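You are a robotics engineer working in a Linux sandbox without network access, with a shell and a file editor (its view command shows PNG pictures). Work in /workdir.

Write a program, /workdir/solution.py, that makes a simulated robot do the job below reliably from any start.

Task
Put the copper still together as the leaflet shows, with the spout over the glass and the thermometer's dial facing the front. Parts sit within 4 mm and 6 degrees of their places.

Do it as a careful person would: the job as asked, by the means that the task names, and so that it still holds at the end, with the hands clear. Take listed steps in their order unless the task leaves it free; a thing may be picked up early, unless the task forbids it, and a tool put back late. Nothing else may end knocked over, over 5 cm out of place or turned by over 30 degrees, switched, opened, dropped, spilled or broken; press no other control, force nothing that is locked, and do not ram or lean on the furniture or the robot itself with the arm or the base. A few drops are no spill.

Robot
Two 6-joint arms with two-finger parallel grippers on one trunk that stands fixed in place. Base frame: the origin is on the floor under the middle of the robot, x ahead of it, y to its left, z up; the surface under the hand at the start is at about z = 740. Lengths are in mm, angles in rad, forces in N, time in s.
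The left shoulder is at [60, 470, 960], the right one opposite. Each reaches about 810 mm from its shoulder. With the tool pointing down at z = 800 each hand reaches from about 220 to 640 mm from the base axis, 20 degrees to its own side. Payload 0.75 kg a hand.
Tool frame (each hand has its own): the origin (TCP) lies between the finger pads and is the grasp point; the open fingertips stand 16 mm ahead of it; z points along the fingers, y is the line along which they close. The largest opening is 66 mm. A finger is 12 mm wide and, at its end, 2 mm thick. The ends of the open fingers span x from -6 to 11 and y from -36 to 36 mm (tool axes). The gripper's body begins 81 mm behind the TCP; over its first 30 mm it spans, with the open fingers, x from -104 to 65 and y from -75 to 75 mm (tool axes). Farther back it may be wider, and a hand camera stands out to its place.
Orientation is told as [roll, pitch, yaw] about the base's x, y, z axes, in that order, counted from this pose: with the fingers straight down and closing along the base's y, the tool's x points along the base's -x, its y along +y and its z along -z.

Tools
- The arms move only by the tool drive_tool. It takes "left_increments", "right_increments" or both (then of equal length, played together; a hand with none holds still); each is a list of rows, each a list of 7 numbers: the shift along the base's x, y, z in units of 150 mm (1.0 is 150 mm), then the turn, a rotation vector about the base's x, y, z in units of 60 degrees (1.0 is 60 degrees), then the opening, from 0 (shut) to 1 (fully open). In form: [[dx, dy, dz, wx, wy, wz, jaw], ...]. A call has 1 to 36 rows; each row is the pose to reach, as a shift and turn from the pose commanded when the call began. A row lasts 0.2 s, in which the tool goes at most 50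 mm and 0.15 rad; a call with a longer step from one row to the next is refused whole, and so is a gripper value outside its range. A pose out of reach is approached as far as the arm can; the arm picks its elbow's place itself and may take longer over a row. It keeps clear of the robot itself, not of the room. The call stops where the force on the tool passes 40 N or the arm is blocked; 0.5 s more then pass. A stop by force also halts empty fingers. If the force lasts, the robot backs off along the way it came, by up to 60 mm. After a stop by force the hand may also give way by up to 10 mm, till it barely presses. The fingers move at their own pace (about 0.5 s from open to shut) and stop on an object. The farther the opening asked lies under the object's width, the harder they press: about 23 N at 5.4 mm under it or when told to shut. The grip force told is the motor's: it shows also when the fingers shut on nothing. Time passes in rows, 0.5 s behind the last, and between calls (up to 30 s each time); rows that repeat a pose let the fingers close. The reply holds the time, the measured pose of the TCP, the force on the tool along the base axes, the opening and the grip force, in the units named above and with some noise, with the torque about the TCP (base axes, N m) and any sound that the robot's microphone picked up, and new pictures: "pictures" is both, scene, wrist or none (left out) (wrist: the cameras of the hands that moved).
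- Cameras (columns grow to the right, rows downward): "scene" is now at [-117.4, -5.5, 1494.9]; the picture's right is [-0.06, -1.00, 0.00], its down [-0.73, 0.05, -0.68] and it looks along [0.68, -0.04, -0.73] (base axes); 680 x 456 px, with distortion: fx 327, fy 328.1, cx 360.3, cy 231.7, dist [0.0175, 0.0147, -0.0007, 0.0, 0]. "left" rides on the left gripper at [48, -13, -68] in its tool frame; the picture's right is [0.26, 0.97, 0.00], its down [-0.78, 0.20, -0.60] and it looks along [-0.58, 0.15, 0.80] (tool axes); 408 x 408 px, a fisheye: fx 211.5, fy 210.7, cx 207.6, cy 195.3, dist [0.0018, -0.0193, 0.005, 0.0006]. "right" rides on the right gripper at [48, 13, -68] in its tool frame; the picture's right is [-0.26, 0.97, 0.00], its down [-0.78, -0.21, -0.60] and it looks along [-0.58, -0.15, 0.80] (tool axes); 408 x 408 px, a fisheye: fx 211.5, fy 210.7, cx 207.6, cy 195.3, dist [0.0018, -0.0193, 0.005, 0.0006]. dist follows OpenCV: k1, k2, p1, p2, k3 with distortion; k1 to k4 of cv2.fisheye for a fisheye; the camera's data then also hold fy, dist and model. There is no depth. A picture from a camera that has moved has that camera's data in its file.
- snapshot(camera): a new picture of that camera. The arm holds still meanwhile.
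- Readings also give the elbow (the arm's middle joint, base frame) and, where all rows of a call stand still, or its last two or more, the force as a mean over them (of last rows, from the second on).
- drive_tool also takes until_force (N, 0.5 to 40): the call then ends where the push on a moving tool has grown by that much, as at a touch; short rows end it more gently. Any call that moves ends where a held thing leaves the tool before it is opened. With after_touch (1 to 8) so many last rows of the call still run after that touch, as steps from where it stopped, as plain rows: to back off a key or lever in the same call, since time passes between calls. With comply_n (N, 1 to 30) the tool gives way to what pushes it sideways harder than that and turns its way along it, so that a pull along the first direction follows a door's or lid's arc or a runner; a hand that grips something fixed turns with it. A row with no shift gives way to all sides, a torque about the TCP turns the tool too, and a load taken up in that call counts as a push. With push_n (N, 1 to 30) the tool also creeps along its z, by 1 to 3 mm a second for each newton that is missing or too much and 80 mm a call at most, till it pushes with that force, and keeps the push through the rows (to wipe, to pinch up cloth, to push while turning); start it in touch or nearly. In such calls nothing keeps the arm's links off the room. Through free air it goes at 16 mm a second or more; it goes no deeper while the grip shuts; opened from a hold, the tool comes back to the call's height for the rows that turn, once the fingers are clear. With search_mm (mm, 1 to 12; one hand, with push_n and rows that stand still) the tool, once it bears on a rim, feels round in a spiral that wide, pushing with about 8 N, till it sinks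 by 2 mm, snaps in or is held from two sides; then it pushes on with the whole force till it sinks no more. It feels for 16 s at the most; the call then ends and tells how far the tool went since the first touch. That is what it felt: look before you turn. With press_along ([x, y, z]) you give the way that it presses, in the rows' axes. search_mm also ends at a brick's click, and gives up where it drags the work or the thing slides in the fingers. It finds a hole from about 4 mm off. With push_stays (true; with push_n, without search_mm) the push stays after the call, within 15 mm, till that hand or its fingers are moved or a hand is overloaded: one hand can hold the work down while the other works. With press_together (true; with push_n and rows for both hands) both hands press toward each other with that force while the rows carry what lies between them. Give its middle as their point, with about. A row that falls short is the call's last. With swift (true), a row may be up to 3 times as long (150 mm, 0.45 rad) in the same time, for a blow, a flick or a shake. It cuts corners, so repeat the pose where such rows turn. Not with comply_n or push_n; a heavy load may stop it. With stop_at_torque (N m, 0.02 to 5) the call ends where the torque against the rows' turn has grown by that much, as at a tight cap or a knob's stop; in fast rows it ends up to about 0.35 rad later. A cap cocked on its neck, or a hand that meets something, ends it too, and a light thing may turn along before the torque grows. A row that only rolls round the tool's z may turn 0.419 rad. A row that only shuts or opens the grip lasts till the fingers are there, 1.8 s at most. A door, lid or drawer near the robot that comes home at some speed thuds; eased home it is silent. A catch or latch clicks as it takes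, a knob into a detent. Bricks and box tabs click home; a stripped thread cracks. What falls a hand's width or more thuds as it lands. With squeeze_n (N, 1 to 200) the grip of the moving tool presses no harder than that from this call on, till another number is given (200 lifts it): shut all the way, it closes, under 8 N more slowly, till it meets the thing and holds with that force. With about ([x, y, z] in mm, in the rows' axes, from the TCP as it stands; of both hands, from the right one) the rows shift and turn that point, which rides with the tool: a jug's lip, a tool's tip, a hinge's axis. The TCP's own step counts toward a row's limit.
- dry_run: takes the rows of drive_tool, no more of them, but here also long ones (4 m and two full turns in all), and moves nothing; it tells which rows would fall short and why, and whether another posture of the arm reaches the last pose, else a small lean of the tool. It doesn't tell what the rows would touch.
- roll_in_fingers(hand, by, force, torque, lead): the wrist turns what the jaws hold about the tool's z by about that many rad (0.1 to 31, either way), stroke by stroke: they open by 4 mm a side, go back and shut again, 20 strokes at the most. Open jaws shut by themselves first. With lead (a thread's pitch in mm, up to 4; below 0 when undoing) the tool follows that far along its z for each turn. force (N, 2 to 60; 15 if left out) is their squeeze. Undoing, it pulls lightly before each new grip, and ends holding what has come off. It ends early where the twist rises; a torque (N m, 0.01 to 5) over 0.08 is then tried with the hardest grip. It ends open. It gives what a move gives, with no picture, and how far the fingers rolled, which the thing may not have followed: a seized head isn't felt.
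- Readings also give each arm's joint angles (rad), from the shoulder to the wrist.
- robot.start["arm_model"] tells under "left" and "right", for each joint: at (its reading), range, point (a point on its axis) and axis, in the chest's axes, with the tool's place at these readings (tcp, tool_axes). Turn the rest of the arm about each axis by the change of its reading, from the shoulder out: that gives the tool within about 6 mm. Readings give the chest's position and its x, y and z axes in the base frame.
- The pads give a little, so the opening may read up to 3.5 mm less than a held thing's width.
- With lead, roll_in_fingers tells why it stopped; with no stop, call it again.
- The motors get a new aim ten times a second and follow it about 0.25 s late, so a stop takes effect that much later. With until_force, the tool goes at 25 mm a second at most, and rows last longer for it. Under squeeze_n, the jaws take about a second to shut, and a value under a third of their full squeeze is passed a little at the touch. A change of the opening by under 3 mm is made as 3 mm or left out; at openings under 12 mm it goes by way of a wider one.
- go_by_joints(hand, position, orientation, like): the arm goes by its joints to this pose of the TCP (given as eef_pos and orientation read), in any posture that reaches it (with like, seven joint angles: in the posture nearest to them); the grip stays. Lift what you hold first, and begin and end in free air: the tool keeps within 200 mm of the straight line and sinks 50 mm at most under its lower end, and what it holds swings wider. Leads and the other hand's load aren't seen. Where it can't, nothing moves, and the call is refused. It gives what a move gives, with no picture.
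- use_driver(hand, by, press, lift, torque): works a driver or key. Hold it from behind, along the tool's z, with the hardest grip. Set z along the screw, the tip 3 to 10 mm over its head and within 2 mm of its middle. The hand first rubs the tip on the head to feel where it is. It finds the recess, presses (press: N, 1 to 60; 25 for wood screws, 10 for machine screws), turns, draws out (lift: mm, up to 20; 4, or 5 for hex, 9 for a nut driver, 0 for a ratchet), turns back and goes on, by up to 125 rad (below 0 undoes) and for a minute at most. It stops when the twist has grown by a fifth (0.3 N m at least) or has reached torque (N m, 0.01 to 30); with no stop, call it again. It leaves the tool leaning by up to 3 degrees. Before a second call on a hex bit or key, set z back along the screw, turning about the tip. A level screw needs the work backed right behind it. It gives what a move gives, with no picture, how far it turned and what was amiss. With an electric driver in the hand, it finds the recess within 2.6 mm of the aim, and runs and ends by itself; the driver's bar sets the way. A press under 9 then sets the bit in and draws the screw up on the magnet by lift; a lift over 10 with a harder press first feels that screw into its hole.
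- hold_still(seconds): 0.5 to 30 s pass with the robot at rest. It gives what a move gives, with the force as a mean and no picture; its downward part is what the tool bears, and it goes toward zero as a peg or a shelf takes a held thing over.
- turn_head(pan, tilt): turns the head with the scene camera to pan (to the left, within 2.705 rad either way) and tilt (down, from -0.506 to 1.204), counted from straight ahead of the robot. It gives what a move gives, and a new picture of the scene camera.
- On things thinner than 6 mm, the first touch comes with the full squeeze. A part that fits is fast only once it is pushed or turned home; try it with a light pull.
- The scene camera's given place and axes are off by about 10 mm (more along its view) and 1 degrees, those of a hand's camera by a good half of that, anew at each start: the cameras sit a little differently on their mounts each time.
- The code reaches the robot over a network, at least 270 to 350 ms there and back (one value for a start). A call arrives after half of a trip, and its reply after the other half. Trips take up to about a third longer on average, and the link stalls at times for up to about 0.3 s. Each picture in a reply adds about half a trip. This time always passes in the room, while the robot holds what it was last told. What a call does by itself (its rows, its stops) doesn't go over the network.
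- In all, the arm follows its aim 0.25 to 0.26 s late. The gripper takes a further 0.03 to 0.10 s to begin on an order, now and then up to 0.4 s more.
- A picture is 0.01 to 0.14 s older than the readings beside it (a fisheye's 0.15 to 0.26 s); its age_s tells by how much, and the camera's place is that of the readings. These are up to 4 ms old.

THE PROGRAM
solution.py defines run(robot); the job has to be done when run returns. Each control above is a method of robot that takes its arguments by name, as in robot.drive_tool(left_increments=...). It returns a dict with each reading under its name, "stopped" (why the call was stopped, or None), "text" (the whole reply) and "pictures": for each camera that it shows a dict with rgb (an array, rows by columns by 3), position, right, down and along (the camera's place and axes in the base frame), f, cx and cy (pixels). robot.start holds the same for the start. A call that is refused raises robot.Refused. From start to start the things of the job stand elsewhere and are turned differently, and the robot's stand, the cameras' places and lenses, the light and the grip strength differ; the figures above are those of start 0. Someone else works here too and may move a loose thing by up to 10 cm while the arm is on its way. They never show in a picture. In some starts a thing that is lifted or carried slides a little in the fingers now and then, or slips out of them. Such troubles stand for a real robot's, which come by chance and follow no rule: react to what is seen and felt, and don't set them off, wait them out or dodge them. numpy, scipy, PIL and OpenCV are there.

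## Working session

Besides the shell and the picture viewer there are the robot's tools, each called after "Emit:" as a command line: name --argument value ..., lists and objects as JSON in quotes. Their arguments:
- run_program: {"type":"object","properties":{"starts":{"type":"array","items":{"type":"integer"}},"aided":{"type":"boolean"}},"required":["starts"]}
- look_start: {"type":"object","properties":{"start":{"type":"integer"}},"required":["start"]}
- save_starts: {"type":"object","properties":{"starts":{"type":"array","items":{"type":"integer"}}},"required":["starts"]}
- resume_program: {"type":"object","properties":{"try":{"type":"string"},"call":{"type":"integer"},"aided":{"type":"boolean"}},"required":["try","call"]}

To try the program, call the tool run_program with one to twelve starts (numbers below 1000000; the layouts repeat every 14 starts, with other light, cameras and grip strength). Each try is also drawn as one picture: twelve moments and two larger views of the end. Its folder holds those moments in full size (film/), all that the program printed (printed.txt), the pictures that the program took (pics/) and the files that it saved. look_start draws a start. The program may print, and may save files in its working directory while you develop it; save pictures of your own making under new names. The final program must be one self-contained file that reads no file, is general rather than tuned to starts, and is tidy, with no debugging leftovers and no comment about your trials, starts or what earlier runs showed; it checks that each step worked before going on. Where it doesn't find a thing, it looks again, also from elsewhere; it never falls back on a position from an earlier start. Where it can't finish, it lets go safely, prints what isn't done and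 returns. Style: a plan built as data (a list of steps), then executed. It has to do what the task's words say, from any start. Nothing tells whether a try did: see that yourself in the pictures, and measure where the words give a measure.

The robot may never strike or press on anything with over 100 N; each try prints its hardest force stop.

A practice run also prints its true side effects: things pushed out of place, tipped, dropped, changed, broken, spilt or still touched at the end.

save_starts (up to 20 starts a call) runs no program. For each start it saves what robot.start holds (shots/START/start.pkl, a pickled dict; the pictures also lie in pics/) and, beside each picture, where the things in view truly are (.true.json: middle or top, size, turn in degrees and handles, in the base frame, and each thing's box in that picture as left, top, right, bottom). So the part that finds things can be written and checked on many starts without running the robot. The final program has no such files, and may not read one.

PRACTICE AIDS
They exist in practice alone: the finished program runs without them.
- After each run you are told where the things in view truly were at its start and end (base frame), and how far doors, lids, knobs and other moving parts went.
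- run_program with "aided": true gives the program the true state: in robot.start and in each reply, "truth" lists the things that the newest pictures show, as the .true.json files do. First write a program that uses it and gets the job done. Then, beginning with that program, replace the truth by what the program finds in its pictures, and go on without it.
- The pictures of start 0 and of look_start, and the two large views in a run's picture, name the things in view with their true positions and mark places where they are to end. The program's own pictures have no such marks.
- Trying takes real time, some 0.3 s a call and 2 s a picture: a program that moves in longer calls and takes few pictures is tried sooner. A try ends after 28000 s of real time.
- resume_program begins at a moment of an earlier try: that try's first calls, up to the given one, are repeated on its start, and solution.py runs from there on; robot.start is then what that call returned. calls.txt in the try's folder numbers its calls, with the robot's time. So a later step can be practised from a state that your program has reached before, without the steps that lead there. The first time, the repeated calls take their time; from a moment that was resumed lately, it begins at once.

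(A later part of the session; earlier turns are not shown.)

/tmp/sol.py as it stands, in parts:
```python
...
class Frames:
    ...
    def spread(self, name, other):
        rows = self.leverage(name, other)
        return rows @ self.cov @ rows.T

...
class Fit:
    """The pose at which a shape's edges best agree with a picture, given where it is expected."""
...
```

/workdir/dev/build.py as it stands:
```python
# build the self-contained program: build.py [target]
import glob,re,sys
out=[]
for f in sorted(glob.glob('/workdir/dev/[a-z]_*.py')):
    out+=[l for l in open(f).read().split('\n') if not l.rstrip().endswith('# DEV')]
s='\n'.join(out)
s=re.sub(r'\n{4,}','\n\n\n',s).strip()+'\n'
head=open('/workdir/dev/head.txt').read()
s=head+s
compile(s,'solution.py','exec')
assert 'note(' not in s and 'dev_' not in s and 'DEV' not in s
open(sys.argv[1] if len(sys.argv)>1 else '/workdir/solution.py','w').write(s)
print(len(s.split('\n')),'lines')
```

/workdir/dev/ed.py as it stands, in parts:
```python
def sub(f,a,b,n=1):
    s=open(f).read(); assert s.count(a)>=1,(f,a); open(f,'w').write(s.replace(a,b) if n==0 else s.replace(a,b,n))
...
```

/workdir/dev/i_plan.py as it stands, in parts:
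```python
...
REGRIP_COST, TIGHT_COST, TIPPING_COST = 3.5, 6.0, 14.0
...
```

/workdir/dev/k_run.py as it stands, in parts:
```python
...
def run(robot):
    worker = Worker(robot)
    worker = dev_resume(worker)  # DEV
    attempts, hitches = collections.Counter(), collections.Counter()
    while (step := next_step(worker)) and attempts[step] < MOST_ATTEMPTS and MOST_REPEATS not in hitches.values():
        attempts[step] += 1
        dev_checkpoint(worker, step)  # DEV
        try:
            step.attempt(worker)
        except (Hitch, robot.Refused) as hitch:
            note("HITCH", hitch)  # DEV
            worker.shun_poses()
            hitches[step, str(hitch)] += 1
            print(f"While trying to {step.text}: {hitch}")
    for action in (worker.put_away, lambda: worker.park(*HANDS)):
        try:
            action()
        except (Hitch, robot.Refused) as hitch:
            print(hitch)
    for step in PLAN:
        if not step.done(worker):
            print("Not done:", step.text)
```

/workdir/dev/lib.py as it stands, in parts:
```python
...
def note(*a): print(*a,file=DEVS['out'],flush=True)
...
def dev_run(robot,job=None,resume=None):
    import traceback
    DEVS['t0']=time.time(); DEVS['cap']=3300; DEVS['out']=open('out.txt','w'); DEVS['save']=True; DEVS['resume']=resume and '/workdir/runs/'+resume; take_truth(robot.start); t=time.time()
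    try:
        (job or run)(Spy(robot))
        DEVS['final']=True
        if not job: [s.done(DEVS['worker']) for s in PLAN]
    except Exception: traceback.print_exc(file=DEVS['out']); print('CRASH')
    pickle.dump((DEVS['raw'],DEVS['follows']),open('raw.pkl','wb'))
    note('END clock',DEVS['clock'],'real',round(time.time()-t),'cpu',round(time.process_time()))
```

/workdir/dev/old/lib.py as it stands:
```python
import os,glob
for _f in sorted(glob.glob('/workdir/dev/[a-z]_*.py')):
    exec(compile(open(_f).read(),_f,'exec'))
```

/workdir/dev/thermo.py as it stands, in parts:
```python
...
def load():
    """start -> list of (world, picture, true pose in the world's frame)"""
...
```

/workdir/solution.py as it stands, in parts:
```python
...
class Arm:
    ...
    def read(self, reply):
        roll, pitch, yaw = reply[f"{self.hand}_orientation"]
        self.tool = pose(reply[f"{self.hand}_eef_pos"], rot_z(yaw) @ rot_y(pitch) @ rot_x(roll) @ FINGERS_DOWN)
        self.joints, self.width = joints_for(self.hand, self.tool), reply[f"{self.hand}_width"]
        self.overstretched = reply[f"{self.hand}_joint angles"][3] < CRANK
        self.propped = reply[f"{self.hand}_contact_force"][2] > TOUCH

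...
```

View /workdir/pics/s1.png

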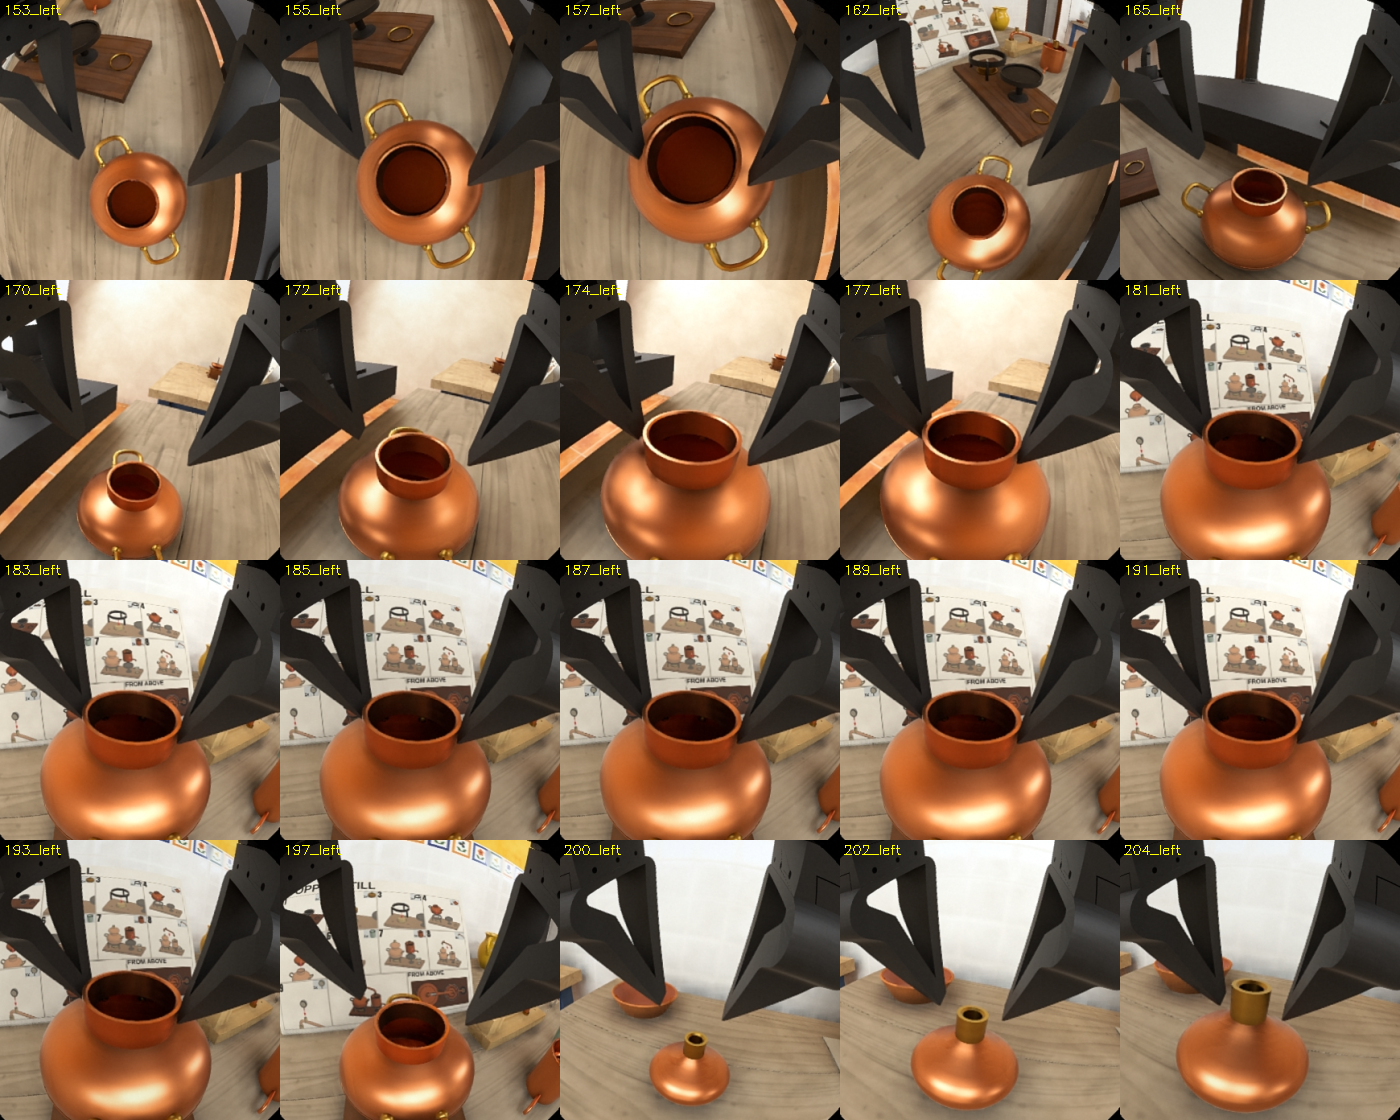

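```bash
cd /workdir; cat > dev/unused.py <<'E'
import ast,re,collections
s=open('/workdir/solution.py').read(); t=ast.parse(s)
words=collections.Counter(re.findall(r'[A-Za-z_]\w*',s))
for n in ast.walk(t):
    if isinstance(n,(ast.FunctionDef,ast.ClassDef)) and words[n.name]<2: print('unused def',n.name)
    if isinstance(n,ast.FunctionDef):
        st={x.id for x in ast.walk(n) if isinstance(x,ast.Name) and isinstance(x.ctx,ast.Store)}|{a.arg for a in n.args.args}
        ld={x.id for x in ast.walk(n) if isinstance(x,ast.Name) and isinstance(x.ctx,ast.Load)}
        for v in st-ld-{'_','self'}: print('unused local',n.name,v)
    if isinstance(n,ast.Attribute) and isinstance(n.ctx,ast.Store) and words[n.attr]<2: print('unused attr',n.attr)
for n in t.body:
    if isinstance(n,ast.Assign):
        for x in ast.walk(n):
            if isinstance(x,ast.Name) and isinstance(x.ctx,ast.Store) and words[x.id]<2: print('unused const',x.id)
    if isinstance(n,(ast.Import,ast.ImportFrom)):
        for a in n.names:
            if words[a.asname or a.name]<2: print('unused import',a.name)
E
python dev/unused.py; awk 'length>140{print FILENAME":"NR": "length}' solution.py; grep -n "open(\|print(\|truth\|pickle\|import " solution.py; grep -n "#" solution.py | grep -v -- "-----" | sed 's/.*#//' | cut -c1-140
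```

```text
unused def __len__
solution.py:715: 143
solution.py:1457: 146
solution.py:1818: 157
8:import collections
9:import functools
10:import itertools
12:import cv2
13:import numpy as np
14:from scipy.interpolate import CubicSpline
15:from scipy.ndimage import distance_transform_edt
16:from scipy.spatial import ConvexHull
17:from scipy.spatial.transform import Rotation
2517:            print(f"While trying to {step.text}: {hitch}")
2522:            print(hitch)
2525:            print("Not done:", step.text)
 How each material's tone (brightness and two hue measures) differs from the table's, and its spread.
 they take on the colours round them
 point, tangent, outward direction
 pixels across the edge for each mm that it shifts
 how much wider than a part the jaws are opened
 the opening with which the fingers push a part
 the gripper's frame, midway along the fingertips' width, from the TCP
 how far friction keeps a joint behind its aim
 how far weight bends it for each mm of the hand's lever
 scatter of where it comes to rest
 smaller moves don't count as a change of direction
 with the shoulder leaning farther out than this, a load is moved slowly
 an upward force that friction alone doesn't give
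 covariance of the aim and of each joint's play
 the share of an arm's error that changes with its posture
 how far a hand's camera may sit from where it is said to
 under a part, in shares of its radius
 how well a part's pose is known
 unevenness of the light on a face from which it counts as the dial
 in the holder
 the thermometer's place in the pipe
 poses of each gripper at which something went wrong
 the views of the thermometer, and what they tell
 free way behind a grip, and over a part's entry into its place
 how far behind its grip a hand takes a first look
 how far below its place a part is aimed
 the same for a loose part that is about to be let go
 on the way: from things; a load and an empty hand over the table
 along and across the least sure way
 how far a part can be off the middle of its hole
 a hole deeper than this is entered in two stages
 of one step, and of one hitch in it
```

```bash
cd /workdir; sed -n '715p;1457p;1818p' solution.py; awk 'length>132' solution.py | wc -l; cat dev/lg.sh
```

```text
    for x, z, slope, width, drawback in ((-3, 66.5, 14.5, 11.9, 3), (34, 56, 17, 11.9, 6), (62, 44.4, 42, 12.5, 9), (-63, 73.5, -30, 12.8, 9)):
        return count, place, cov, Fit(picture, picture.camera, part.shape, picture.others, place, self.frames.spread("guess", picture.eye), place)
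        totals = (costs + self.drawbacks + 3 * self.blind + goal.drawback(self.widths) + (REGRIP_COST * (turns != 0) + 8 * np.abs(turns))[:, None, None])[1:]
22
#!/bin/bash
# brief log of runs matching the prefix
for d in /workdir/runs/$1*; do echo "== $d"; grep -E "^(INJECT|STEP|HITCH|STOP|SOUND|END|Trace|[A-Za-z]*Error|  File|  plan)" $d/out.txt | sed -e "s/put the //; s/ in its place//; s/unsure: \[\]//; s/'//g" | cut -c1-${2:-120}; done
```

```bash
cd /workdir/dev; cat > e1.py <<'E'
from ed import *
sub('d_parts.py','''    for x, z, slope, width, drawback in ((-3, 66.5, 14.5, 11.9, 3), (34, 56, 17, 11.9, 6), (62, 44.4, 42, 12.5, 9), (-63, 73.5, -30, 12.8, 9)):
''','''    sideways = ((-3, 66.5, 14.5, 11.9, 3), (34, 56, 17, 11.9, 6), (62, 44.4, 42, 12.5, 9), (-63, 73.5, -30, 12.8, 9))
    for x, z, slope, width, drawback in sideways:
''')
sub('h_world.py','''        return count, place, cov, Fit(picture, picture.camera, part.shape, picture.others, place, self.frames.spread("guess", picture.eye), place)
''','''        fit = Fit(picture, picture.camera, part.shape, picture.others, place, self.frames.spread("guess", picture.eye), place)
        return count, place, cov, fit
''')
sub('i_plan.py','''        totals = (costs + self.drawbacks + 3 * self.blind + goal.drawback(self.widths) + (REGRIP_COST * (turns != 0) + 8 * np.abs(turns))[:, None, None])[1:]
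''','''        left_over = REGRIP_COST * (turns != 0) + 8 * np.abs(turns)
        totals = (costs + self.drawbacks + 3 * self.blind + goal.drawback(self.widths) + left_over[:, None, None])[1:]
''')
sub('k_run.py','''    attempts, hitches = collections.Counter(), collections.Counter()
''','''    attempts, hitches = collections.Counter(), collections.Counter()
    setbacks = (Hitch, robot.Refused, LookupError, ValueError)  # a search or a fit that breaks down is a setback too
''')
sub('k_run.py','''        except (Hitch, robot.Refused) as hitch:
            note("HITCH", hitch)  # DEV
''','''        except setbacks as hitch:
            note("HITCH", hitch, "" if isinstance(hitch, Hitch) else __import__("traceback").format_exc())  # DEV
''')
sub('k_run.py','''        except (Hitch, robot.Refused) as hitch:
            print(hitch)
''','''        except setbacks as hitch:
            print(hitch)
''')
E
PYTHONPATH=. python e1.py; python build.py /tmp/sol.py; diff /tmp/sol.py fallback_034.py.txt | head -50; sed -i "s/DEVS\['cap'\]=3300/DEVS['cap']=4200/" lib.py; ./stub.sh
```

```text
2530 lines
715,716c715
<     sideways = ((-3, 66.5, 14.5, 11.9, 3), (34, 56, 17, 11.9, 6), (62, 44.4, 42, 12.5, 9), (-63, 73.5, -30, 12.8, 9))
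<     for x, z, slope, width, drawback in sideways:
---
>     for x, z, slope, width, drawback in ((-3, 66.5, 14.5, 11.9, 3), (34, 56, 17, 11.9, 6), (62, 44.4, 42, 12.5, 9), (-63, 73.5, -30, 12.8, 9)):
1458,1459c1457
<         fit = Fit(picture, picture.camera, part.shape, picture.others, place, self.frames.spread("guess", picture.eye), place)
<         return count, place, cov, fit
---
>         return count, place, cov, Fit(picture, picture.camera, part.shape, picture.others, place, self.frames.spread("guess", picture.eye), place)
1820,1821c1818
<         left_over = REGRIP_COST * (turns != 0) + 8 * np.abs(turns)
<         totals = (costs + self.drawbacks + 3 * self.blind + goal.drawback(self.widths) + left_over[:, None, None])[1:]
---
>         totals = (costs + self.drawbacks + 3 * self.blind + goal.drawback(self.widths) + (REGRIP_COST * (turns != 0) + 8 * np.abs(turns))[:, None, None])[1:]
2513d2509
<     setbacks = (Hitch, robot.Refused, LookupError, ValueError)  # a search or a fit that breaks down is a setback too
2518c2514
<         except setbacks as hitch:
---
>         except (Hitch, robot.Refused) as hitch:
2525c2521
<         except setbacks as hitch:
---
>         except (Hitch, robot.Refused) as hitch:
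```

Emit:
run_program --starts '[193,194,195,196,197,198,199,200,201,202,203,204]' --aided false

```text
start 193: the program ran to its end; ended at 1160 s after 397 calls; force stops 0; side effects: none; picture: runs/035_start193/film.png
truly, at the start (base frame, mm): still base middle [351.0, -121.0, 779.0], turned -76.0 degrees; spirit burner middle [514.0, 487.0, 758.0], turned -113.0 degrees; iron trivet middle [626.0, 106.0, 769.0], turned 35.0 degrees; copper pot middle [356.0, 269.0, 784.0], turned 166.0 degrees; onion head middle [510.0, 298.0, 779.0], turned -175.0 degrees; tasting glass middle [376.0, -435.0, 764.0], turned -107.0 degrees; cooling bucket middle [628.0, -50.0, 792.0], turned -10.0 degrees; swan neck pipe middle [611.0, -232.0, 799.0], turned -108.0 degrees; dial thermometer middle [524.0, -476.0, 753.0], turned -107.0 degrees; pipe holder middle [602.0, -258.0, 770.0], turned -108.0 degrees
truly, at the end (base frame, mm): still base middle [351.0, -121.0, 779.0], turned -76.0 degrees; iron trivet middle [334.0, -37.0, 777.0], turned -76.0 degrees; copper pot middle [332.0, -38.0, 842.0], turned 104.0 degrees; onion head middle [331.0, -38.0, 913.0], turned -63.0 degrees; tasting glass middle [383.0, -247.0, 780.0], turned 146.0 degrees; cooling bucket middle [369.0, -193.0, 864.0], turned -76.0 degrees; swan neck pipe middle [348.0, -105.0, 951.0], turned -76.0 degrees; dial thermometer middle [338.0, -67.0, 1011.0], turned -77.0 degrees
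While trying to put the bucket in its place: the right arm was stopped
While trying to put the bucket in its place: the bucket isn't where it was

start 194: the program ran to its end; ended at 958 s after 388 calls; force stops 0; side effects: none; picture: runs/035_start194/film.png
truly, at the start (base frame, mm): still base middle [395.0, -114.0, 779.0], turned -59.0 degrees; spirit burner middle [449.0, 331.0, 758.0], turned 42.0 degrees; iron trivet middle [589.0, 178.0, 769.0], turned 26.0 degrees; copper pot middle [383.0, 198.0, 784.0], turned -14.0 degrees; onion head middle [613.0, 396.0, 779.0], turned 125.0 degrees; tasting glass middle [443.0, -387.0, 764.0], turned -40.0 degrees; cooling bucket middle [736.0, -341.0, 792.0], turned -62.0 degrees; swan neck pipe middle [593.0, -219.0, 799.0], turned -91.0 degrees; dial thermometer middle [660.0, -306.0, 746.0], turned -45.0 degrees; pipe holder middle [593.0, -246.0, 770.0], turned -91.0 degrees
truly, at the end (base frame, mm): still base middle [395.0, -114.0, 779.0], turned -59.0 degrees; iron trivet middle [349.0, -40.0, 777.0], turned 61.0 degrees; copper pot middle [352.0, -42.0, 842.0], turned 122.0 degrees; onion head middle [351.0, -42.0, 913.0], turned 5.0 degrees; tasting glass middle [464.0, -226.0, 780.0], turned -88.0 degrees; cooling bucket middle [435.0, -179.0, 864.0], turned -59.0 degrees; swan neck pipe middle [388.0, -102.0, 951.0], turned -58.0 degrees; dial thermometer middle [368.0, -68.0, 1011.0], turned -58.0 degrees

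start 195: the program ran to its end; ended at 709 s after 286 calls; force stops 0; side effects: none; picture: runs/035_start195/film.png
truly, at the start (base frame, mm): still base middle [346.0, -73.0, 779.0], turned -98.0 degrees; spirit burner middle [652.0, -91.0, 758.0], turned 1.0 degrees; iron trivet middle [618.0, 169.0, 769.0], turned -124.0 degrees; copper pot middle [329.0, 238.0, 784.0], turned -24.0 degrees; onion head middle [513.0, 339.0, 779.0], turned 95.0 degrees; tasting glass middle [457.0, -424.0, 764.0], turned -114.0 degrees; cooling bucket middle [311.0, -387.0, 792.0], turned 17.0 degrees; swan neck pipe middle [654.0, -253.0, 799.0], turned -104.0 degrees; dial thermometer middle [626.0, -415.0, 766.0], turned -131.0 degrees
truly, at the end (base frame, mm): still base middle [346.0, -73.0, 779.0], turned -98.0 degrees; iron trivet middle [360.0, 11.0, 777.0], turned -98.0 degrees; copper pot middle [356.0, 10.0, 842.0], turned 82.0 degrees; onion head middle [357.0, 10.0, 913.0], turned 20.0 degrees; tasting glass middle [328.0, -203.0, 780.0], turned 149.0 degrees; cooling bucket middle [334.0, -149.0, 864.0], turned -100.0 degrees; swan neck pipe middle [347.0, -60.0, 951.0], turned -97.0 degrees; dial thermometer middle [352.0, -21.0, 1011.0], turned -98.0 degrees

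start 196: the program ran to its end; ended at 1094 s after 446 calls; force stops 0; side effects: none; picture: runs/035_start196/film.png
truly, at the start (base frame, mm): still base middle [359.0, -82.0, 779.0], turned 87.0 degrees; spirit burner middle [326.0, 295.0, 758.0], turned 93.0 degrees; iron trivet middle [711.0, 192.0, 769.0], turned -51.0 degrees; copper pot middle [454.0, 178.0, 784.0], turned 4.0 degrees; onion head middle [617.0, 353.0, 779.0], turned -132.0 degrees; tasting glass middle [383.0, -504.0, 764.0], turned 141.0 degrees; cooling bucket middle [442.0, -356.0, 792.0], turned -63.0 degrees; swan neck pipe middle [643.0, -277.0, 799.0], turned -85.0 degrees; dial thermometer middle [799.0, -394.0, 753.0], turned 160.0 degrees; pipe holder middle [645.0, -305.0, 770.0], turned -85.0 degrees
truly, at the end (base frame, mm): still base middle [359.0, -82.0, 779.0], turned 87.0 degrees; spirit burner middle [355.0, -167.0, 774.0], turned -165.0 degrees; iron trivet middle [355.0, -163.0, 777.0], turned -33.0 degrees; copper pot middle [354.0, -168.0, 842.0], turned 87.0 degrees; onion head middle [353.0, -168.0, 913.0], turned 97.0 degrees; tasting glass middle [366.0, 48.0, 780.0], turned 23.0 degrees; cooling bucket middle [364.0, -8.0, 864.0], turned 86.0 degrees; swan neck pipe middle [358.0, -99.0, 951.0], turned 86.0 degrees; dial thermometer middle [355.0, -139.0, 1011.0], turned 85.0 degrees
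While trying to put the thermometer in its place: the thermometer has moved
While trying to put the thermometer in its place: the thermometer has moved

start 197: the program ran to its end; ended at 911 s after 382 calls; force stops 0; side effects: none; picture: runs/035_start197/film.png
truly, at the start (base frame, mm): still base middle [458.0, 39.0, 779.0], turned -27.0 degrees; spirit burner middle [593.0, 364.0, 758.0], turned 80.0 degrees; iron trivet middle [751.0, 336.0, 769.0], turned -134.0 degrees; copper pot middle [462.0, 324.0, 784.0], turned -177.0 degrees; onion head middle [564.0, 474.0, 779.0], turned -2.0 degrees; tasting glass middle [419.0, -256.0, 764.0], turned -95.0 degrees; cooling bucket middle [747.0, -346.0, 792.0], turned -67.0 degrees; swan neck pipe middle [614.0, -245.0, 799.0], turned -92.0 degrees; dial thermometer middle [609.0, -367.0, 778.0], turned -92.0 degrees; pipe holder middle [613.0, -273.0, 770.0], turned -92.0 degrees
truly, at the end (base frame, mm): still base middle [458.0, 39.0, 779.0], turned -27.0 degrees; iron trivet middle [385.0, 75.0, 777.0], turned -147.0 degrees; copper pot middle [382.0, 76.0, 842.0], turned 153.0 degrees; onion head middle [382.0, 76.0, 913.0], turned -104.0 degrees; tasting glass middle [576.0, -20.0, 780.0], turned 173.0 degrees; cooling bucket middle [525.0, 5.0, 864.0], turned -27.0 degrees; swan neck pipe middle [443.0, 46.0, 951.0], turned -26.0 degrees; dial thermometer middle [407.0, 63.0, 1011.0], turned -27.0 degrees
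While trying to put the head in its place: the head has slipped out of the fingers

start 198: the program ran to its end; ended at 874 s after 344 calls; force stops 0; side effects: none; picture: runs/035_start198/film.png
truly, at the start (base frame, mm): still base middle [452.0, -56.0, 779.0], turned 0.0 degrees; spirit burner middle [623.0, 147.0, 758.0], turned 140.0 degrees; iron trivet middle [526.0, 309.0, 769.0], turned 143.0 degrees; copper pot middle [322.0, 326.0, 784.0], turned -116.0 degrees; onion head middle [725.0, 322.0, 779.0], turned -59.0 degrees; tasting glass middle [404.0, -383.0, 764.0], turned -124.0 degrees; cooling bucket middle [445.0, -262.0, 792.0], turned 70.0 degrees; swan neck pipe middle [635.0, -257.0, 799.0], turned -80.0 degrees; dial thermometer middle [706.0, -367.0, 766.0], turned -138.0 degrees
truly, at the end (base frame, mm): still base middle [453.0, -56.0, 779.0], turned 0.0 degrees; iron trivet middle [366.0, -60.0, 777.0], turned 121.0 degrees; copper pot middle [368.0, -57.0, 842.0], turned 0.0 degrees; onion head middle [368.0, -56.0, 913.0], turned -77.0 degrees; tasting glass middle [584.0, -55.0, 780.0], turned 147.0 degrees; cooling bucket middle [528.0, -54.0, 864.0], turned 0.0 degrees; swan neck pipe middle [437.0, -55.0, 951.0], turned 1.0 degrees; dial thermometer middle [397.0, -56.0, 1011.0], turned -1.0 degrees

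start 199: the program ran to its end; ended at 1170 s after 417 calls; force stops 0; side effects: none; picture: runs/035_start199/film.png
truly, at the start (base frame, mm): still base middle [481.0, 89.0, 779.0], turned 161.0 degrees; spirit burner middle [552.0, 271.0, 758.0], turned -162.0 degrees; iron trivet middle [581.0, 391.0, 769.0], turned 95.0 degrees; copper pot middle [315.0, 359.0, 784.0], turned -61.0 degrees; onion head middle [756.0, 501.0, 779.0], turned 84.0 degrees; tasting glass middle [500.0, -302.0, 764.0], turned -58.0 degrees; cooling bucket middle [457.0, -133.0, 792.0], turned 96.0 degrees; swan neck pipe middle [613.0, -203.0, 799.0], turned -93.0 degrees; dial thermometer middle [597.0, -479.0, 753.0], turned 87.0 degrees; pipe holder middle [612.0, -230.0, 770.0], turned -93.0 degrees
truly, at the end (base frame, mm): still base middle [481.0, 89.0, 779.0], turned 161.0 degrees; spirit burner middle [563.0, 61.0, 774.0], turned 55.0 degrees; iron trivet middle [562.0, 56.0, 777.0], turned 161.0 degrees; copper pot middle [563.0, 59.0, 842.0], turned 161.0 degrees; onion head middle [563.0, 59.0, 913.0], turned 46.0 degrees; tasting glass middle [357.0, 132.0, 780.0], turned -177.0 degrees; cooling bucket middle [411.0, 113.0, 864.0], turned 161.0 degrees; swan neck pipe middle [496.0, 82.0, 951.0], turned 160.0 degrees; dial thermometer middle [533.0, 69.0, 1011.0], turned 161.0 degrees
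While trying to put the burner in its place: the burner has slipped out of the fingers

start 200: the program ran to its end; ended at 1926 s after 457 calls; force stops 0; side effects: none; picture: runs/035_start200/film.png
truly, at the start (base frame, mm): still base middle [446.0, -23.0, 779.0], turned 174.0 degrees; spirit burner middle [780.0, 299.0, 758.0], turned -91.0 degrees; iron trivet middle [656.0, 232.0, 769.0], turned -97.0 degrees; copper pot middle [482.0, 225.0, 784.0], turned -13.0 degrees; onion head middle [517.0, 395.0, 779.0], turned -128.0 degrees; tasting glass middle [539.0, -379.0, 764.0], turned -66.0 degrees; cooling bucket middle [516.0, -263.0, 792.0], turned 109.0 degrees; swan neck pipe middle [657.0, -292.0, 799.0], turned -92.0 degrees; dial thermometer middle [610.0, -480.0, 746.0], turned -95.0 degrees
truly, at the end (base frame, mm): still base middle [446.0, -23.0, 779.0], turned 174.0 degrees; spirit burner middle [764.0, 202.0, 758.0], turned -94.0 degrees; iron trivet middle [321.0, 262.0, 769.0], turned -60.0 degrees; copper pot middle [476.0, 227.0, 784.0], turned -12.0 degrees; onion head middle [517.0, 395.0, 779.0], turned -128.0 degrees; tasting glass middle [539.0, -379.0, 764.0], turned -66.0 degrees; cooling bucket middle [516.0, -263.0, 792.0], turned 109.0 degrees; swan neck pipe middle [657.0, -292.0, 799.0], turned -92.0 degrees; dial thermometer middle [610.0, -480.0, 746.0], turned -95.0 degrees
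While trying to put the burner in its place: the burner isn't where it was
While trying to put the burner in its place: the fingers missed the burner
Not done: put the burner in its place
Not done: put the trivet in its place
Not done: put the pot in its place
Not done: put the head in its place
Not done: put the glass in its place
Not done: put the bucket in its place
Not done: put the pipe in its place
Not done: put the thermometer in its place
Not done: check the whole still

start 201: the program ran to its end; ended at 909 s after 364 calls; force stops 0; side effects: none; picture: runs/035_start201/film.png
truly, at the start (base frame, mm): still base middle [338.0, 20.0, 779.0], turned 90.0 degrees; spirit burner middle [432.0, 481.0, 758.0], turned -16.0 degrees; iron trivet middle [646.0, 229.0, 769.0], turned -7.0 degrees; copper pot middle [457.0, 272.0, 784.0], turned -2.0 degrees; onion head middle [630.0, 454.0, 779.0], turned 133.0 degrees; tasting glass middle [457.0, -381.0, 764.0], turned 151.0 degrees; cooling bucket middle [348.0, -241.0, 792.0], turned 67.0 degrees; swan neck pipe middle [629.0, -219.0, 799.0], turned -72.0 degrees; dial thermometer middle [668.0, -335.0, 778.0], turned -72.0 degrees
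truly, at the end (base frame, mm): still base middle [338.0, 20.0, 779.0], turned 90.0 degrees; spirit burner middle [337.0, -65.0, 774.0], turned -57.0 degrees; iron trivet middle [339.0, -61.0, 777.0], turned -31.0 degrees; copper pot middle [337.0, -65.0, 842.0], turned -90.0 degrees; onion head middle [337.0, -65.0, 913.0], turned 13.0 degrees; tasting glass middle [339.0, 150.0, 780.0], turned 85.0 degrees; cooling bucket middle [338.0, 96.0, 864.0], turned 88.0 degrees; swan neck pipe middle [336.0, 6.0, 951.0], turned 90.0 degrees; dial thermometer middle [336.0, -34.0, 1011.0], turned 89.0 degrees
While trying to put the burner in its place: the burner isn't where it was

start 202: the program ran to its end; ended at 1196 s after 468 calls; force stops 0; side effects: none; picture: runs/035_start202/film.png
truly, at the start (base frame, mm): still base middle [436.0, 13.0, 779.0], turned 10.0 degrees; spirit burner middle [558.0, 316.0, 758.0], turned 149.0 degrees; iron trivet middle [679.0, 274.0, 769.0], turned 157.0 degrees; copper pot middle [414.0, 221.0, 784.0], turned 88.0 degrees; onion head middle [626.0, 455.0, 779.0], turned 145.0 degrees; tasting glass middle [416.0, -419.0, 764.0], turned -170.0 degrees; cooling bucket middle [408.0, -232.0, 792.0], turned 101.0 degrees; swan neck pipe middle [622.0, -256.0, 799.0], turned -86.0 degrees; dial thermometer middle [792.0, -389.0, 753.0], turned 178.0 degrees
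truly, at the end (base frame, mm): still base middle [436.0, 13.0, 779.0], turned 10.0 degrees; iron trivet middle [351.0, -2.0, 777.0], turned 130.0 degrees; copper pot middle [353.0, -1.0, 842.0], turned -171.0 degrees; onion head middle [353.0, 0.0, 913.0], turned 165.0 degrees; tasting glass middle [566.0, 35.0, 780.0], turned 85.0 degrees; cooling bucket middle [511.0, 27.0, 864.0], turned 7.0 degrees; swan neck pipe middle [421.0, 11.0, 951.0], turned 10.0 degrees; dial thermometer middle [382.0, 5.0, 1011.0], turned 10.0 degrees
While trying to put the trivet in its place: the trivet isn't where it was

start 203: the program ran to its end; ended at 946 s after 337 calls; force stops 0; side effects: none; picture: runs/035_start203/film.png
truly, at the start (base frame, mm): still base middle [423.0, -60.0, 779.0], turned -160.0 degrees; spirit burner middle [532.0, 132.0, 758.0], turned 132.0 degrees; iron trivet middle [651.0, 236.0, 769.0], turned -66.0 degrees; copper pot middle [407.0, 306.0, 784.0], turned 17.0 degrees; onion head middle [737.0, 382.0, 779.0], turned -173.0 degrees; tasting glass middle [471.0, -509.0, 764.0], turned -43.0 degrees; cooling bucket middle [493.0, -321.0, 792.0], turned 8.0 degrees; swan neck pipe middle [670.0, -310.0, 799.0], turned -108.0 degrees; dial thermometer middle [633.0, -477.0, 746.0], turned -32.0 degrees; pipe holder middle [662.0, -336.0, 770.0], turned -108.0 degrees
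truly, at the end (base frame, mm): still base middle [423.0, -60.0, 779.0], turned -160.0 degrees; spirit burner middle [504.0, -32.0, 774.0], turned 50.0 degrees; iron trivet middle [504.0, -29.0, 777.0], turned -40.0 degrees; copper pot middle [504.0, -32.0, 842.0], turned -159.0 degrees; onion head middle [503.0, -31.0, 913.0], turned -176.0 degrees; tasting glass middle [300.0, -106.0, 780.0], turned 127.0 degrees; cooling bucket middle [352.0, -86.0, 864.0], turned -163.0 degrees; swan neck pipe middle [438.0, -55.0, 951.0], turned -160.0 degrees; dial thermometer middle [475.0, -40.0, 1011.0], turned -160.0 degrees
While trying to put the burner in its place: the burner isn't where it was

start 204: the program ran to its end; ended at 750 s after 291 calls; force stops 0; side effects: none; picture: runs/035_start204/film.png
truly, at the start (base frame, mm): still base middle [377.0, 28.0, 779.0], turned -2.0 degrees; spirit burner middle [432.0, 461.0, 758.0], turned -178.0 degrees; iron trivet middle [679.0, 289.0, 769.0], turned 89.0 degrees; copper pot middle [440.0, 310.0, 784.0], turned -10.0 degrees; onion head middle [649.0, 513.0, 779.0], turned -146.0 degrees; tasting glass middle [544.0, -252.0, 764.0], turned -9.0 degrees; cooling bucket middle [484.0, -152.0, 792.0], turned -5.0 degrees; swan neck pipe middle [650.0, -186.0, 799.0], turned -91.0 degrees; dial thermometer middle [642.0, -344.0, 766.0], turned -40.0 degrees
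truly, at the end (base frame, mm): still base middle [377.0, 28.0, 779.0], turned -2.0 degrees; iron trivet middle [292.0, 33.0, 777.0], turned -1.0 degrees; copper pot middle [292.0, 29.0, 842.0], turned -1.0 degrees; onion head middle [292.0, 30.0, 913.0], turned -99.0 degrees; tasting glass middle [508.0, 23.0, 780.0], turned -98.0 degrees; cooling bucket middle [452.0, 26.0, 864.0], turned -2.0 degrees; swan neck pipe middle [361.0, 28.0, 951.0], turned -1.0 degrees; dial thermometer middle [321.0, 29.0, 1011.0], turned -1.0 degrees
While trying to put the trivet in its place: the trivet isn't where it was
```

```bash
cd /workdir/dev
grep -E "^(STEP|HITCH|STOP|SOUND|END|  plan|  to)|closed" ../runs/035_start200/out.txt | sed -e "s/put the //; s/ in its place//; s/unsure: \[\]//; s/'//g" | cut -c1-130 | head -90
```

```text
STEP c0 t0 find the base and the parts unsure: [base, pot, bucket, head, holder, burner, glass, trivet, pipe, thermometer]
STEP c35 t83 burner unsure: [base, pot, bucket, head, holder, burner, glass, trivet, pipe, thermometer]
  plan burner: left cost 8.8 of 8.8 (direct 8.8) width 12.0 swivel 0 tilt 48
HITCH the burner isnt where it was 
STEP c104 t337 burner unsure: [burner]
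  plan burner: left cost 15.1 of 15.1 (direct 15.1) width 12.0 swivel 0 tilt 56
  plan trivet: left cost 0.1 of 0.1 (direct 0.1) width 3.8 swivel 0 tilt 8
    closed: width 4.1 of 3.8, grip off [ 1.1 -0.  -0.4 -0.4  0.  -0.1]
  to None [323.  258.3 740. ] 60
STEP c142 t435 burner 
  plan burner: left cost 15.1 of 15.1 (direct 15.1) width 12.0 swivel 0 tilt 56
    closed: width 5.5 of 12.0, grip off [-5.6  0.  -0.6  0.2 -0.6 -0.4]
HITCH the fingers missed the burner 
STEP c157 t469 burner unsure: [burner]
  plan push burner: left way [-17.5 -30.3   0. ] awkward 393 cost 2.0 tilt 56 height 25 behind 15
STEP c171 t537 burner unsure: [burner]
  plan push burner: left way [12.2 68.9  0. ] awkward 421 cost 3.9 tilt 56 height 24 behind 15
STEP c185 t606 burner unsure: [burner]
  plan push burner: left way [-17.5 -30.3   0. ] awkward 388 cost 2.0 tilt 56 height 25 behind 15
STEP c199 t674 burner unsure: [burner]
  plan push burner: left way [12.2 68.9  0. ] awkward 421 cost 1.9 tilt 56 height 24 behind 15
STEP c213 t743 burner unsure: [burner]
  plan push burner: left way [-17.5 -30.3   0. ] awkward 387 cost 2.0 tilt 56 height 25 behind 15
STEP c227 t811 burner unsure: [burner]
  plan push burner: left way [12.2 68.9  0. ] awkward 405 cost 1.8 tilt 56 height 24 behind 15
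STEP c241 t880 burner unsure: [burner]
  plan push burner: left way [-17.5 -30.3   0. ] awkward 386 cost 2.0 tilt 56 height 25 behind 15
STEP c255 t948 burner unsure: [burner]
  plan push burner: left way [12.2 68.9  0. ] awkward 422 cost 1.9 tilt 56 height 24 behind 15
STEP c269 t1017 burner unsure: [burner]
  plan push burner: left way [-17.5 -30.3   0. ] awkward 386 cost 2.0 tilt 56 height 25 behind 15
STEP c283 t1084 burner unsure: [burner]
  plan push burner: left way [12.2 68.9  0. ] awkward 407 cost 1.8 tilt 56 height 25 behind 15
STEP c297 t1152 burner unsure: [burner]
  plan push burner: left way [-17.5 -30.3   0. ] awkward 385 cost 2.0 tilt 56 height 25 behind 15
STEP c311 t1220 burner unsure: [burner]
  plan push burner: left way [12.2 68.9  0. ] awkward 407 cost 3.9 tilt 56 height 23 behind 15
STEP c325 t1289 burner unsure: [burner]
  plan push burner: left way [12.2 68.9  0. ] awkward 403 cost 1.7 tilt 56 height 25 behind 15
STEP c340 t1360 burner unsure: [burner]
  plan push burner: left way [-17.5 -30.3   0. ] awkward 384 cost 2.0 tilt 56 height 25 behind 15
STEP c354 t1428 burner unsure: [burner]
  plan push burner: left way [12.2 68.9  0. ] awkward 407 cost 1.8 tilt 56 height 24 behind 15
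STEP c368 t1497 burner unsure: [burner]
  plan push burner: left way [12.2 68.9  0. ] awkward 403 cost 1.7 tilt 56 height 25 behind 15
STEP c383 t1568 burner unsure: [burner]
  plan push burner: left way [-17.5 -30.3   0. ] awkward 384 cost 1.9 tilt 56 height 25 behind 15
STEP c397 t1636 burner unsure: [burner]
  plan push burner: left way [12.2 68.9  0. ] awkward 406 cost 1.8 tilt 56 height 24 behind 15
STEP c411 t1705 burner unsure: [burner]
  plan push burner: left way [12.2 68.9  0. ] awkward 404 cost 1.7 tilt 56 height 25 behind 15
STEP c426 t1776 burner unsure: [burner]
  plan push burner: left way [12.2 68.9  0. ] awkward 404 cost 1.7 tilt 56 height 25 behind 15
STEP c441 t1848 burner unsure: [burner]
  plan push burner: left way [12.2 68.9  0. ] awkward 403 cost 1.7 tilt 56 height 25 behind 15
END clock 1925.6 real 2561 cpu 816
```

```bash
cd /workdir/dev; grep -B12 -A40 STOP ../runs/035_start193/out.txt | cut -c1-170 | grep -v "^    to \|approach" | head -50
```

```text
  check bucket 275.4 -72.4 mm tilt 0.2 turn 66.3 
  plan bucket: right cost 1.5 of 1.5 (direct 1.5) width 21.2 swivel 0 tilt 40
   #93 c240 r righ 0.89/1.2 buck 0.83/0.7v9 bucket -
   #94 c242 r righ 0.86/1.2 buck 0.80/0.9v9 bucket -
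   #95 c244 r righ 0.83/1.1 buck 0.69/0.9v4 bucket -
    closed: width 21.7 of 21.2, grip off [-0.1  0.  -0.  -0.1  0.1 -0.2]
      spin bucket -2.4 -> 6.5 [ -0.4  -0.2   0.5   1.   -0.  -10.4]
   #96 c247 r buck 0.69/0.7v7 bucket -
  to base [55.1  0.  72.6] 0
STOP right stopped in row 18 (right hand): the arm was blocked; the commanded pose is now the measured one []
HITCH the right arm was stopped 
STEP c248 t702 put the burner in its place unsure: ['base', 'holder']
      jump bucket 0.72 5.0 -> 0.78 [ 0.5  6.4  0.2  3.9 -0.3 -0.5]
   #97 c249 r buck 0.78/0.6v8 bucket -
  to None [ 322.5 -450.1  740. ] 30
   #98 c253 r buck 0.61/0.4v7 base 0.75/0.4 glas 0.76/0.4 bucket -
   #99 c255 r buck 0.61/0.3v8 base 0.77/0.6 glas 0.85/0.1 bucket -
   #100 c257 r buck 0.59/0.3v8 base 0.69/0.5 glas 0.75/0.1 bucket -
   #101 c259 r buck 0.61/0.2v7 base 0.72/0.5 glas 0.80/0.0 bucket -
    opened 
   #102 c262 r righ 0.88/1.2 buck 0.73/0.5v9 base 0.83/0.6 pot 0.55/0.2~v0 triv 0.87/0.4~ hold 0.97/0.3 glas 0.79/0.2 head 0.57/0.5 bucket -
    released 
   #103 c265 r righ 0.75/0.5 base 0.75/0.4 pot 0.67/0.4v31 head 0.53/0.9 buck 0.81/0.6v9 glas 0.92/0.3 base -
    confirm base: seen True moved 0.1 0.0 settled True -
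   #104 c267 r righ 0.89/0.8 base 0.62/0.7 pot 0.69/0.4v6 TRIV! 0.27/0.6 head 0.70/0.9 base -
    confirm base: seen True moved 0.1 0.0 settled True -
   #105 c269 r righ 0.84/0.6 hold 0.65/0.3 base 0.63/0.7 pipe 0.88/0.4v38 pot 0.59/0.8~v-2 TRIV! 0.27/0.2 head 0.75/0.3 glas 0.80/0.8 holder -
    confirm holder: seen True moved 0.0 0.0 settled True -
  check burner 1.4 0.2 mm tilt 0.4 turn -0.0 
STEP c269 t749 put the bucket in its place unsure: []
  check bucket 272.1 -72.2 mm tilt 0.1 turn 106.5 
  plan bucket: right cost 0.0 of 0.0 (direct 0.0) width 21.2 swivel 0 tilt 0
   #106 c273 r righ 0.95/0.8 buck 0.78/1.0v10 bucket -
   #107 c275 r righ 0.73/1.0 BUCK! 0.02/0.1 ther 0.69/0.9v6 bucket -
HITCH the bucket isn't where it was 
STEP c276 t768 put the bucket in its place unsure: ['bucket']
   #108 c279 r righ 0.89/0.6 BUCK! 0.01/0.5 hold 0.91/0.4 bucket -
    confirm bucket: seen True moved 73.4 125.9 settled False -
   #109 c281 r righ 0.87/0.4 buck 0.64/0.4~v-5 hold 0.93/0.2 pipe 0.81/0.2v25 bucket -
    confirm bucket: seen True moved 0.1 1.4 settled False -
   #110 c283 r righ 0.81/1.0 buck 0.65/0.4~v-7 base 0.74/0.6 pot 0.61/0.2v3 hold 0.93/0.2 triv 0.51/0.1~ bucket -
    confirm bucket: seen True moved 0.1 0.1 settled False -
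   #111 c285 r righ 0.83/0.7 buck 0.71/0.6~v-7 base 0.75/1.0 hold 0.87/0.3 pipe 0.65/0.5v3 pot 0.47/0.4v4 triv 0.65/0.5 bucket -
    confirm bucket: seen True moved 0.2 0.3 settled False -
   #112 c287 r righ 0.78/0.7 buck 0.70/0.9~v-7 base 0.69/0.7 hold 0.84/0.5 pipe 0.78/0.3v19 pot 0.50/0.3~v-1 triv 0.68/0.3 bucket -
    confirm bucket: seen True moved 1.4 125.8 settled True -
```

```bash
cd /workdir/dev; cat > t86.py <<'E'
from lib import *
np.set_printoptions(precision=2,suppress=True,linewidth=200)
raw,F=pickle.load(open('/workdir/runs/035_start193/raw.pkl','rb'))
for c,k,kw,r in raw:
    if 245<=c<=252 and k!='snapshot':
        h='right'
        print(c,k,r.get('clock'),r.get(h+'_eef_pos'),r.get(h+'_contact_force'),r.get(h+'_wrist_torque'),r.get(h+'_width'),r.get(h+'_joint angles'),len(kw[h+'_increments']))
        if c==248:
            a=np.array(kw[h+'_increments']); print((a[:20:2,:6]*[150,150,150,60,60,60]).round())
for f in F:
    if 246<=f['call']<=251: print(f['call'],f['start'],'path',f['path'][:3].tolist() and f['path'][:3],'end',f['end'],'play',f['play']*1e3)
st=pickle.load(open('/workdir/runs/035_start193/start.pkl','rb')); print([j['range'] for j in st['arm_model']['right']['joints']] if 'joints' in st['arm_model']['right'] else st['arm_model']['right'])
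E
python t86.py 2>&1 | cut -c1-260; sed -n '/c104/,/c171/p' ../runs/035_start200/out.txt | grep -v "triv 0\.[0-9/.~]* trivet\|^    to\|confirm trivet" | cut -c1-150 | tail -42
```

```text
245 drive_tool 694.4 [605.4, -46.3, 839.4] [-3.9, -2.4, 3.8] [-0.17, 0.08, 0.09] 21.7 [0.55, 1.072, 0.0, 0.688, 0.518, 0.88, -0.974] 2
246 drive_tool 696.8 [603.6, -46.8, 865.7] [0.6, 0.3, -6.5] [0.07, -0.07, -0.04] 20.6 [0.552, 1.049, 0.0, 0.639, 0.482, 0.96, -0.916] 8
248 drive_tool 702.5 [556.9, -59.5, 844.8] [-9.3, -5.4, -2.3] [0.03, -0.14, -0.04] 20.6 [0.627, 0.817, 0.0, 1.141, 0.351, 0.641, -0.651] 36
[[ -3.  -2. -12.  -1.   1.   0.]
 [ -4.  -3.  -3.  -1.   1.  -0.]
 [ -8.  -3.  -3.  -0.   1.  -2.]
 [-13.  -3.  -3.  -0.   1.  -4.]
 [-19.  -4.  -4.  -0.   1.  -6.]
 [-27.  -5.  -4.   0.   1.  -8.]
 [-35.  -7.   0.   0.   1. -11.]
 [-43. -10.  10.   0.   1. -13.]
 [-51. -13.  14.   1.   1. -16.]
 [-58. -15.  14.   1.   1. -18.]]
250 drive_tool 707.8 [563.1, -55.0, 943.4] [-0.2, -0.6, -7.2] [0.13, -0.1, -0.02] 20.6 [0.627, 0.735, 0.0, 0.958, 0.274, 0.883, -0.539] 14
251 drive_tool 715.8 [374.3, -427.3, 880.2] [6.9, -0.9, -6.0] [-0.05, -0.13, -0.1] 20.6 [-0.159, 0.278, 0.0, 1.974, 0.496, 1.323, -2.44] 36
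252 drive_tool 717.8 [324.6, -446.1, 870.4] [-0.6, -0.9, -0.1] [0.06, 0.12, 0.02] 20.6 [-0.216, 0.211, 0.0, 2.126, 0.428, 1.306, -2.606] 6
246 [ 0.55  1.07  0.69  0.52  0.88 -0.97] path [[ 0.55  1.05  0.67  0.5   0.91 -0.95]
 [ 0.55  1.03  0.64  0.49  0.95 -0.92]] end [ 0.55  1.05  0.64  0.48  0.96 -0.92] play [ 3.05 20.99  8.12  3.1   5.13  3.52]
248 [ 0.55  1.05  0.64  0.48  0.96 -0.92] path [[ 0.55  1.02  0.66  0.48  0.96 -0.92]
 [ 0.57  0.92  0.86  0.46  0.82 -0.85]
 [ 0.6   0.83  1.03  0.43  0.7  -0.77]] end [ 0.63  0.81  1.14  0.35  0.64 -0.65] play [ 3.06 22.21  8.24  3.09  5.09  3.52]
250 [ 0.62  0.82  1.14  0.36  0.64 -0.65] path [[ 0.63  0.71  1.02  0.27  0.85 -0.54]] end [ 0.63  0.73  0.96  0.27  0.88 -0.54] play [ 3.06 22.21  8.24  3.09  5.09  3.52]
{'at': [0.71663, 0.15935, 0.0, 1.4015, -0.00035, 1.59226, 0.71506], 'range': [[-3.05433, 3.05433], [-1.81514, 1.22173], [0.0, 0.0], [0.03491, 3.10669], [-3.05433, 3.05433], [-1.8326, 2.19911], [-3.05433, 3.05433]], 'point': [[60.0, -470.0, -48.1], [60.0, -470.
   #49 c122 l left 0.86/0.5 triv 0.85/0.6 base 0.56/0.3 pot 0.80/0.4v10 burn 0.89/0.1 trivet -
    approach 0: off 1.6 mm 0.5 deg [ 0.6  1.2 -0.8]
    closed: width 4.1 of 3.8, grip off [ 1.1 -0.  -0.4 -0.4  0.  -0.1]
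   #50 c125 l triv 0.88/1.9 base 0.86/0.5 pot 0.60/0.1v9 burn 0.81/0.4 head 0.92/0.5 trivet -
  to None [323.  258.3 740. ] 60
   #51 c129 l triv 0.89/0.6 base 0.62/0.7 pot 0.62/1.6v5 trivet -
   #52 c131 l triv 0.87/0.2 base 0.64/0.4 pot 0.76/0.6v8 trivet -
   #53 c133 l triv 0.87/0.1 base 0.64/0.5 pot 0.73/0.6v8 trivet -
      jump trivet 0.77 3.8 -> 0.87 [ 3.4  1.  -0.1  1.  -3.6 -0.6]
   #54 c135 l triv 0.87/0.6 base 0.62/0.1 pot 0.70/0.6v7 trivet -
   #55 c137 l triv 0.86/0.1 base 0.62/0.4 pot 0.74/0.7v8 trivet -
   #56 c139 l triv 0.84/0.6 base 0.64/0.3 pot 0.68/0.8v2 trivet -
    opened 
   #57 c142 l left 0.88/0.9 base 0.70/0.4 triv 0.92/1.1 pot 0.65/0.8v5 trivet -
    released 
STEP c142 t435 put the burner in its place unsure: []
  check burner 333.7 -16.2 mm tilt 0.1 turn -0.0 
  plan burner: left cost 15.1 of 15.1 (direct 15.1) width 12.0 swivel 0 tilt 56
   #58 c145 l left 0.94/0.5 burn 0.70/1.2 burner -
    approach 28: off 53.0 mm 0.5 deg [  0.8  -0.  -53. ]
   #59 c147 l left 0.93/0.5 burn 0.55/2.1 burner -
    approach 0: off 29.1 mm 0.6 deg [  0.8  -1.  -29.1]
   #60 c149 l left 0.92/0.4 burn 0.49/2.4 burner -
    approach 0: off 2.5 mm 0.5 deg [-0.2 -1.8 -1.7]
   #61 c151 l left 0.94/0.4 burn 0.47/1.7 burner -
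    approach 0: off 4.2 mm 0.6 deg [-3.9 -1.  -1.2]
   #62 c153 l left 0.94/0.4 burn 0.50/1.1 burner -
    approach 0: off 2.6 mm 0.1 deg [-2.2 -0.1 -1.3]
    closed: width 5.5 of 12.0, grip off [-5.6  0.  -0.6  0.2 -0.6 -0.4]
HITCH the fingers missed the burner 
STEP c157 t469 put the burner in its place unsure: ['burner']
   #63 c161 l left 0.91/0.5 burn 0.81/2.1 pot 0.42/0.5~v-3 burner -
    confirm burner: seen True moved 0.1 0.0 settled True -
  check burner 333.6 -16.1 mm tilt 0.2 turn -0.0 
  plan push burner: left way [-17.5 -30.3   0. ] awkward 393 cost 2.0 tilt 56 height 25 behind 15
   #64 c166 l left 0.90/0.6 burn 0.87/1.7 burner -
    approach 28: off 51.0 mm 0.4 deg [ -1.8  -1.8 -50.9]
   #65 c168 l left 0.88/0.6 burn 0.68/0.9 burner -
    approach 0: off 29.1 mm 0.4 deg [  0.1  -0.8 -29.1]
    behind [-0.3  1.3 -0.3] [-9.7, 4.4, 4.6]
    pushed [-0.6  2.3  1. ] [11.5, -6.3, -6.3]
STEP c171 t537 put the burner in its place unsure: ['burner']
```

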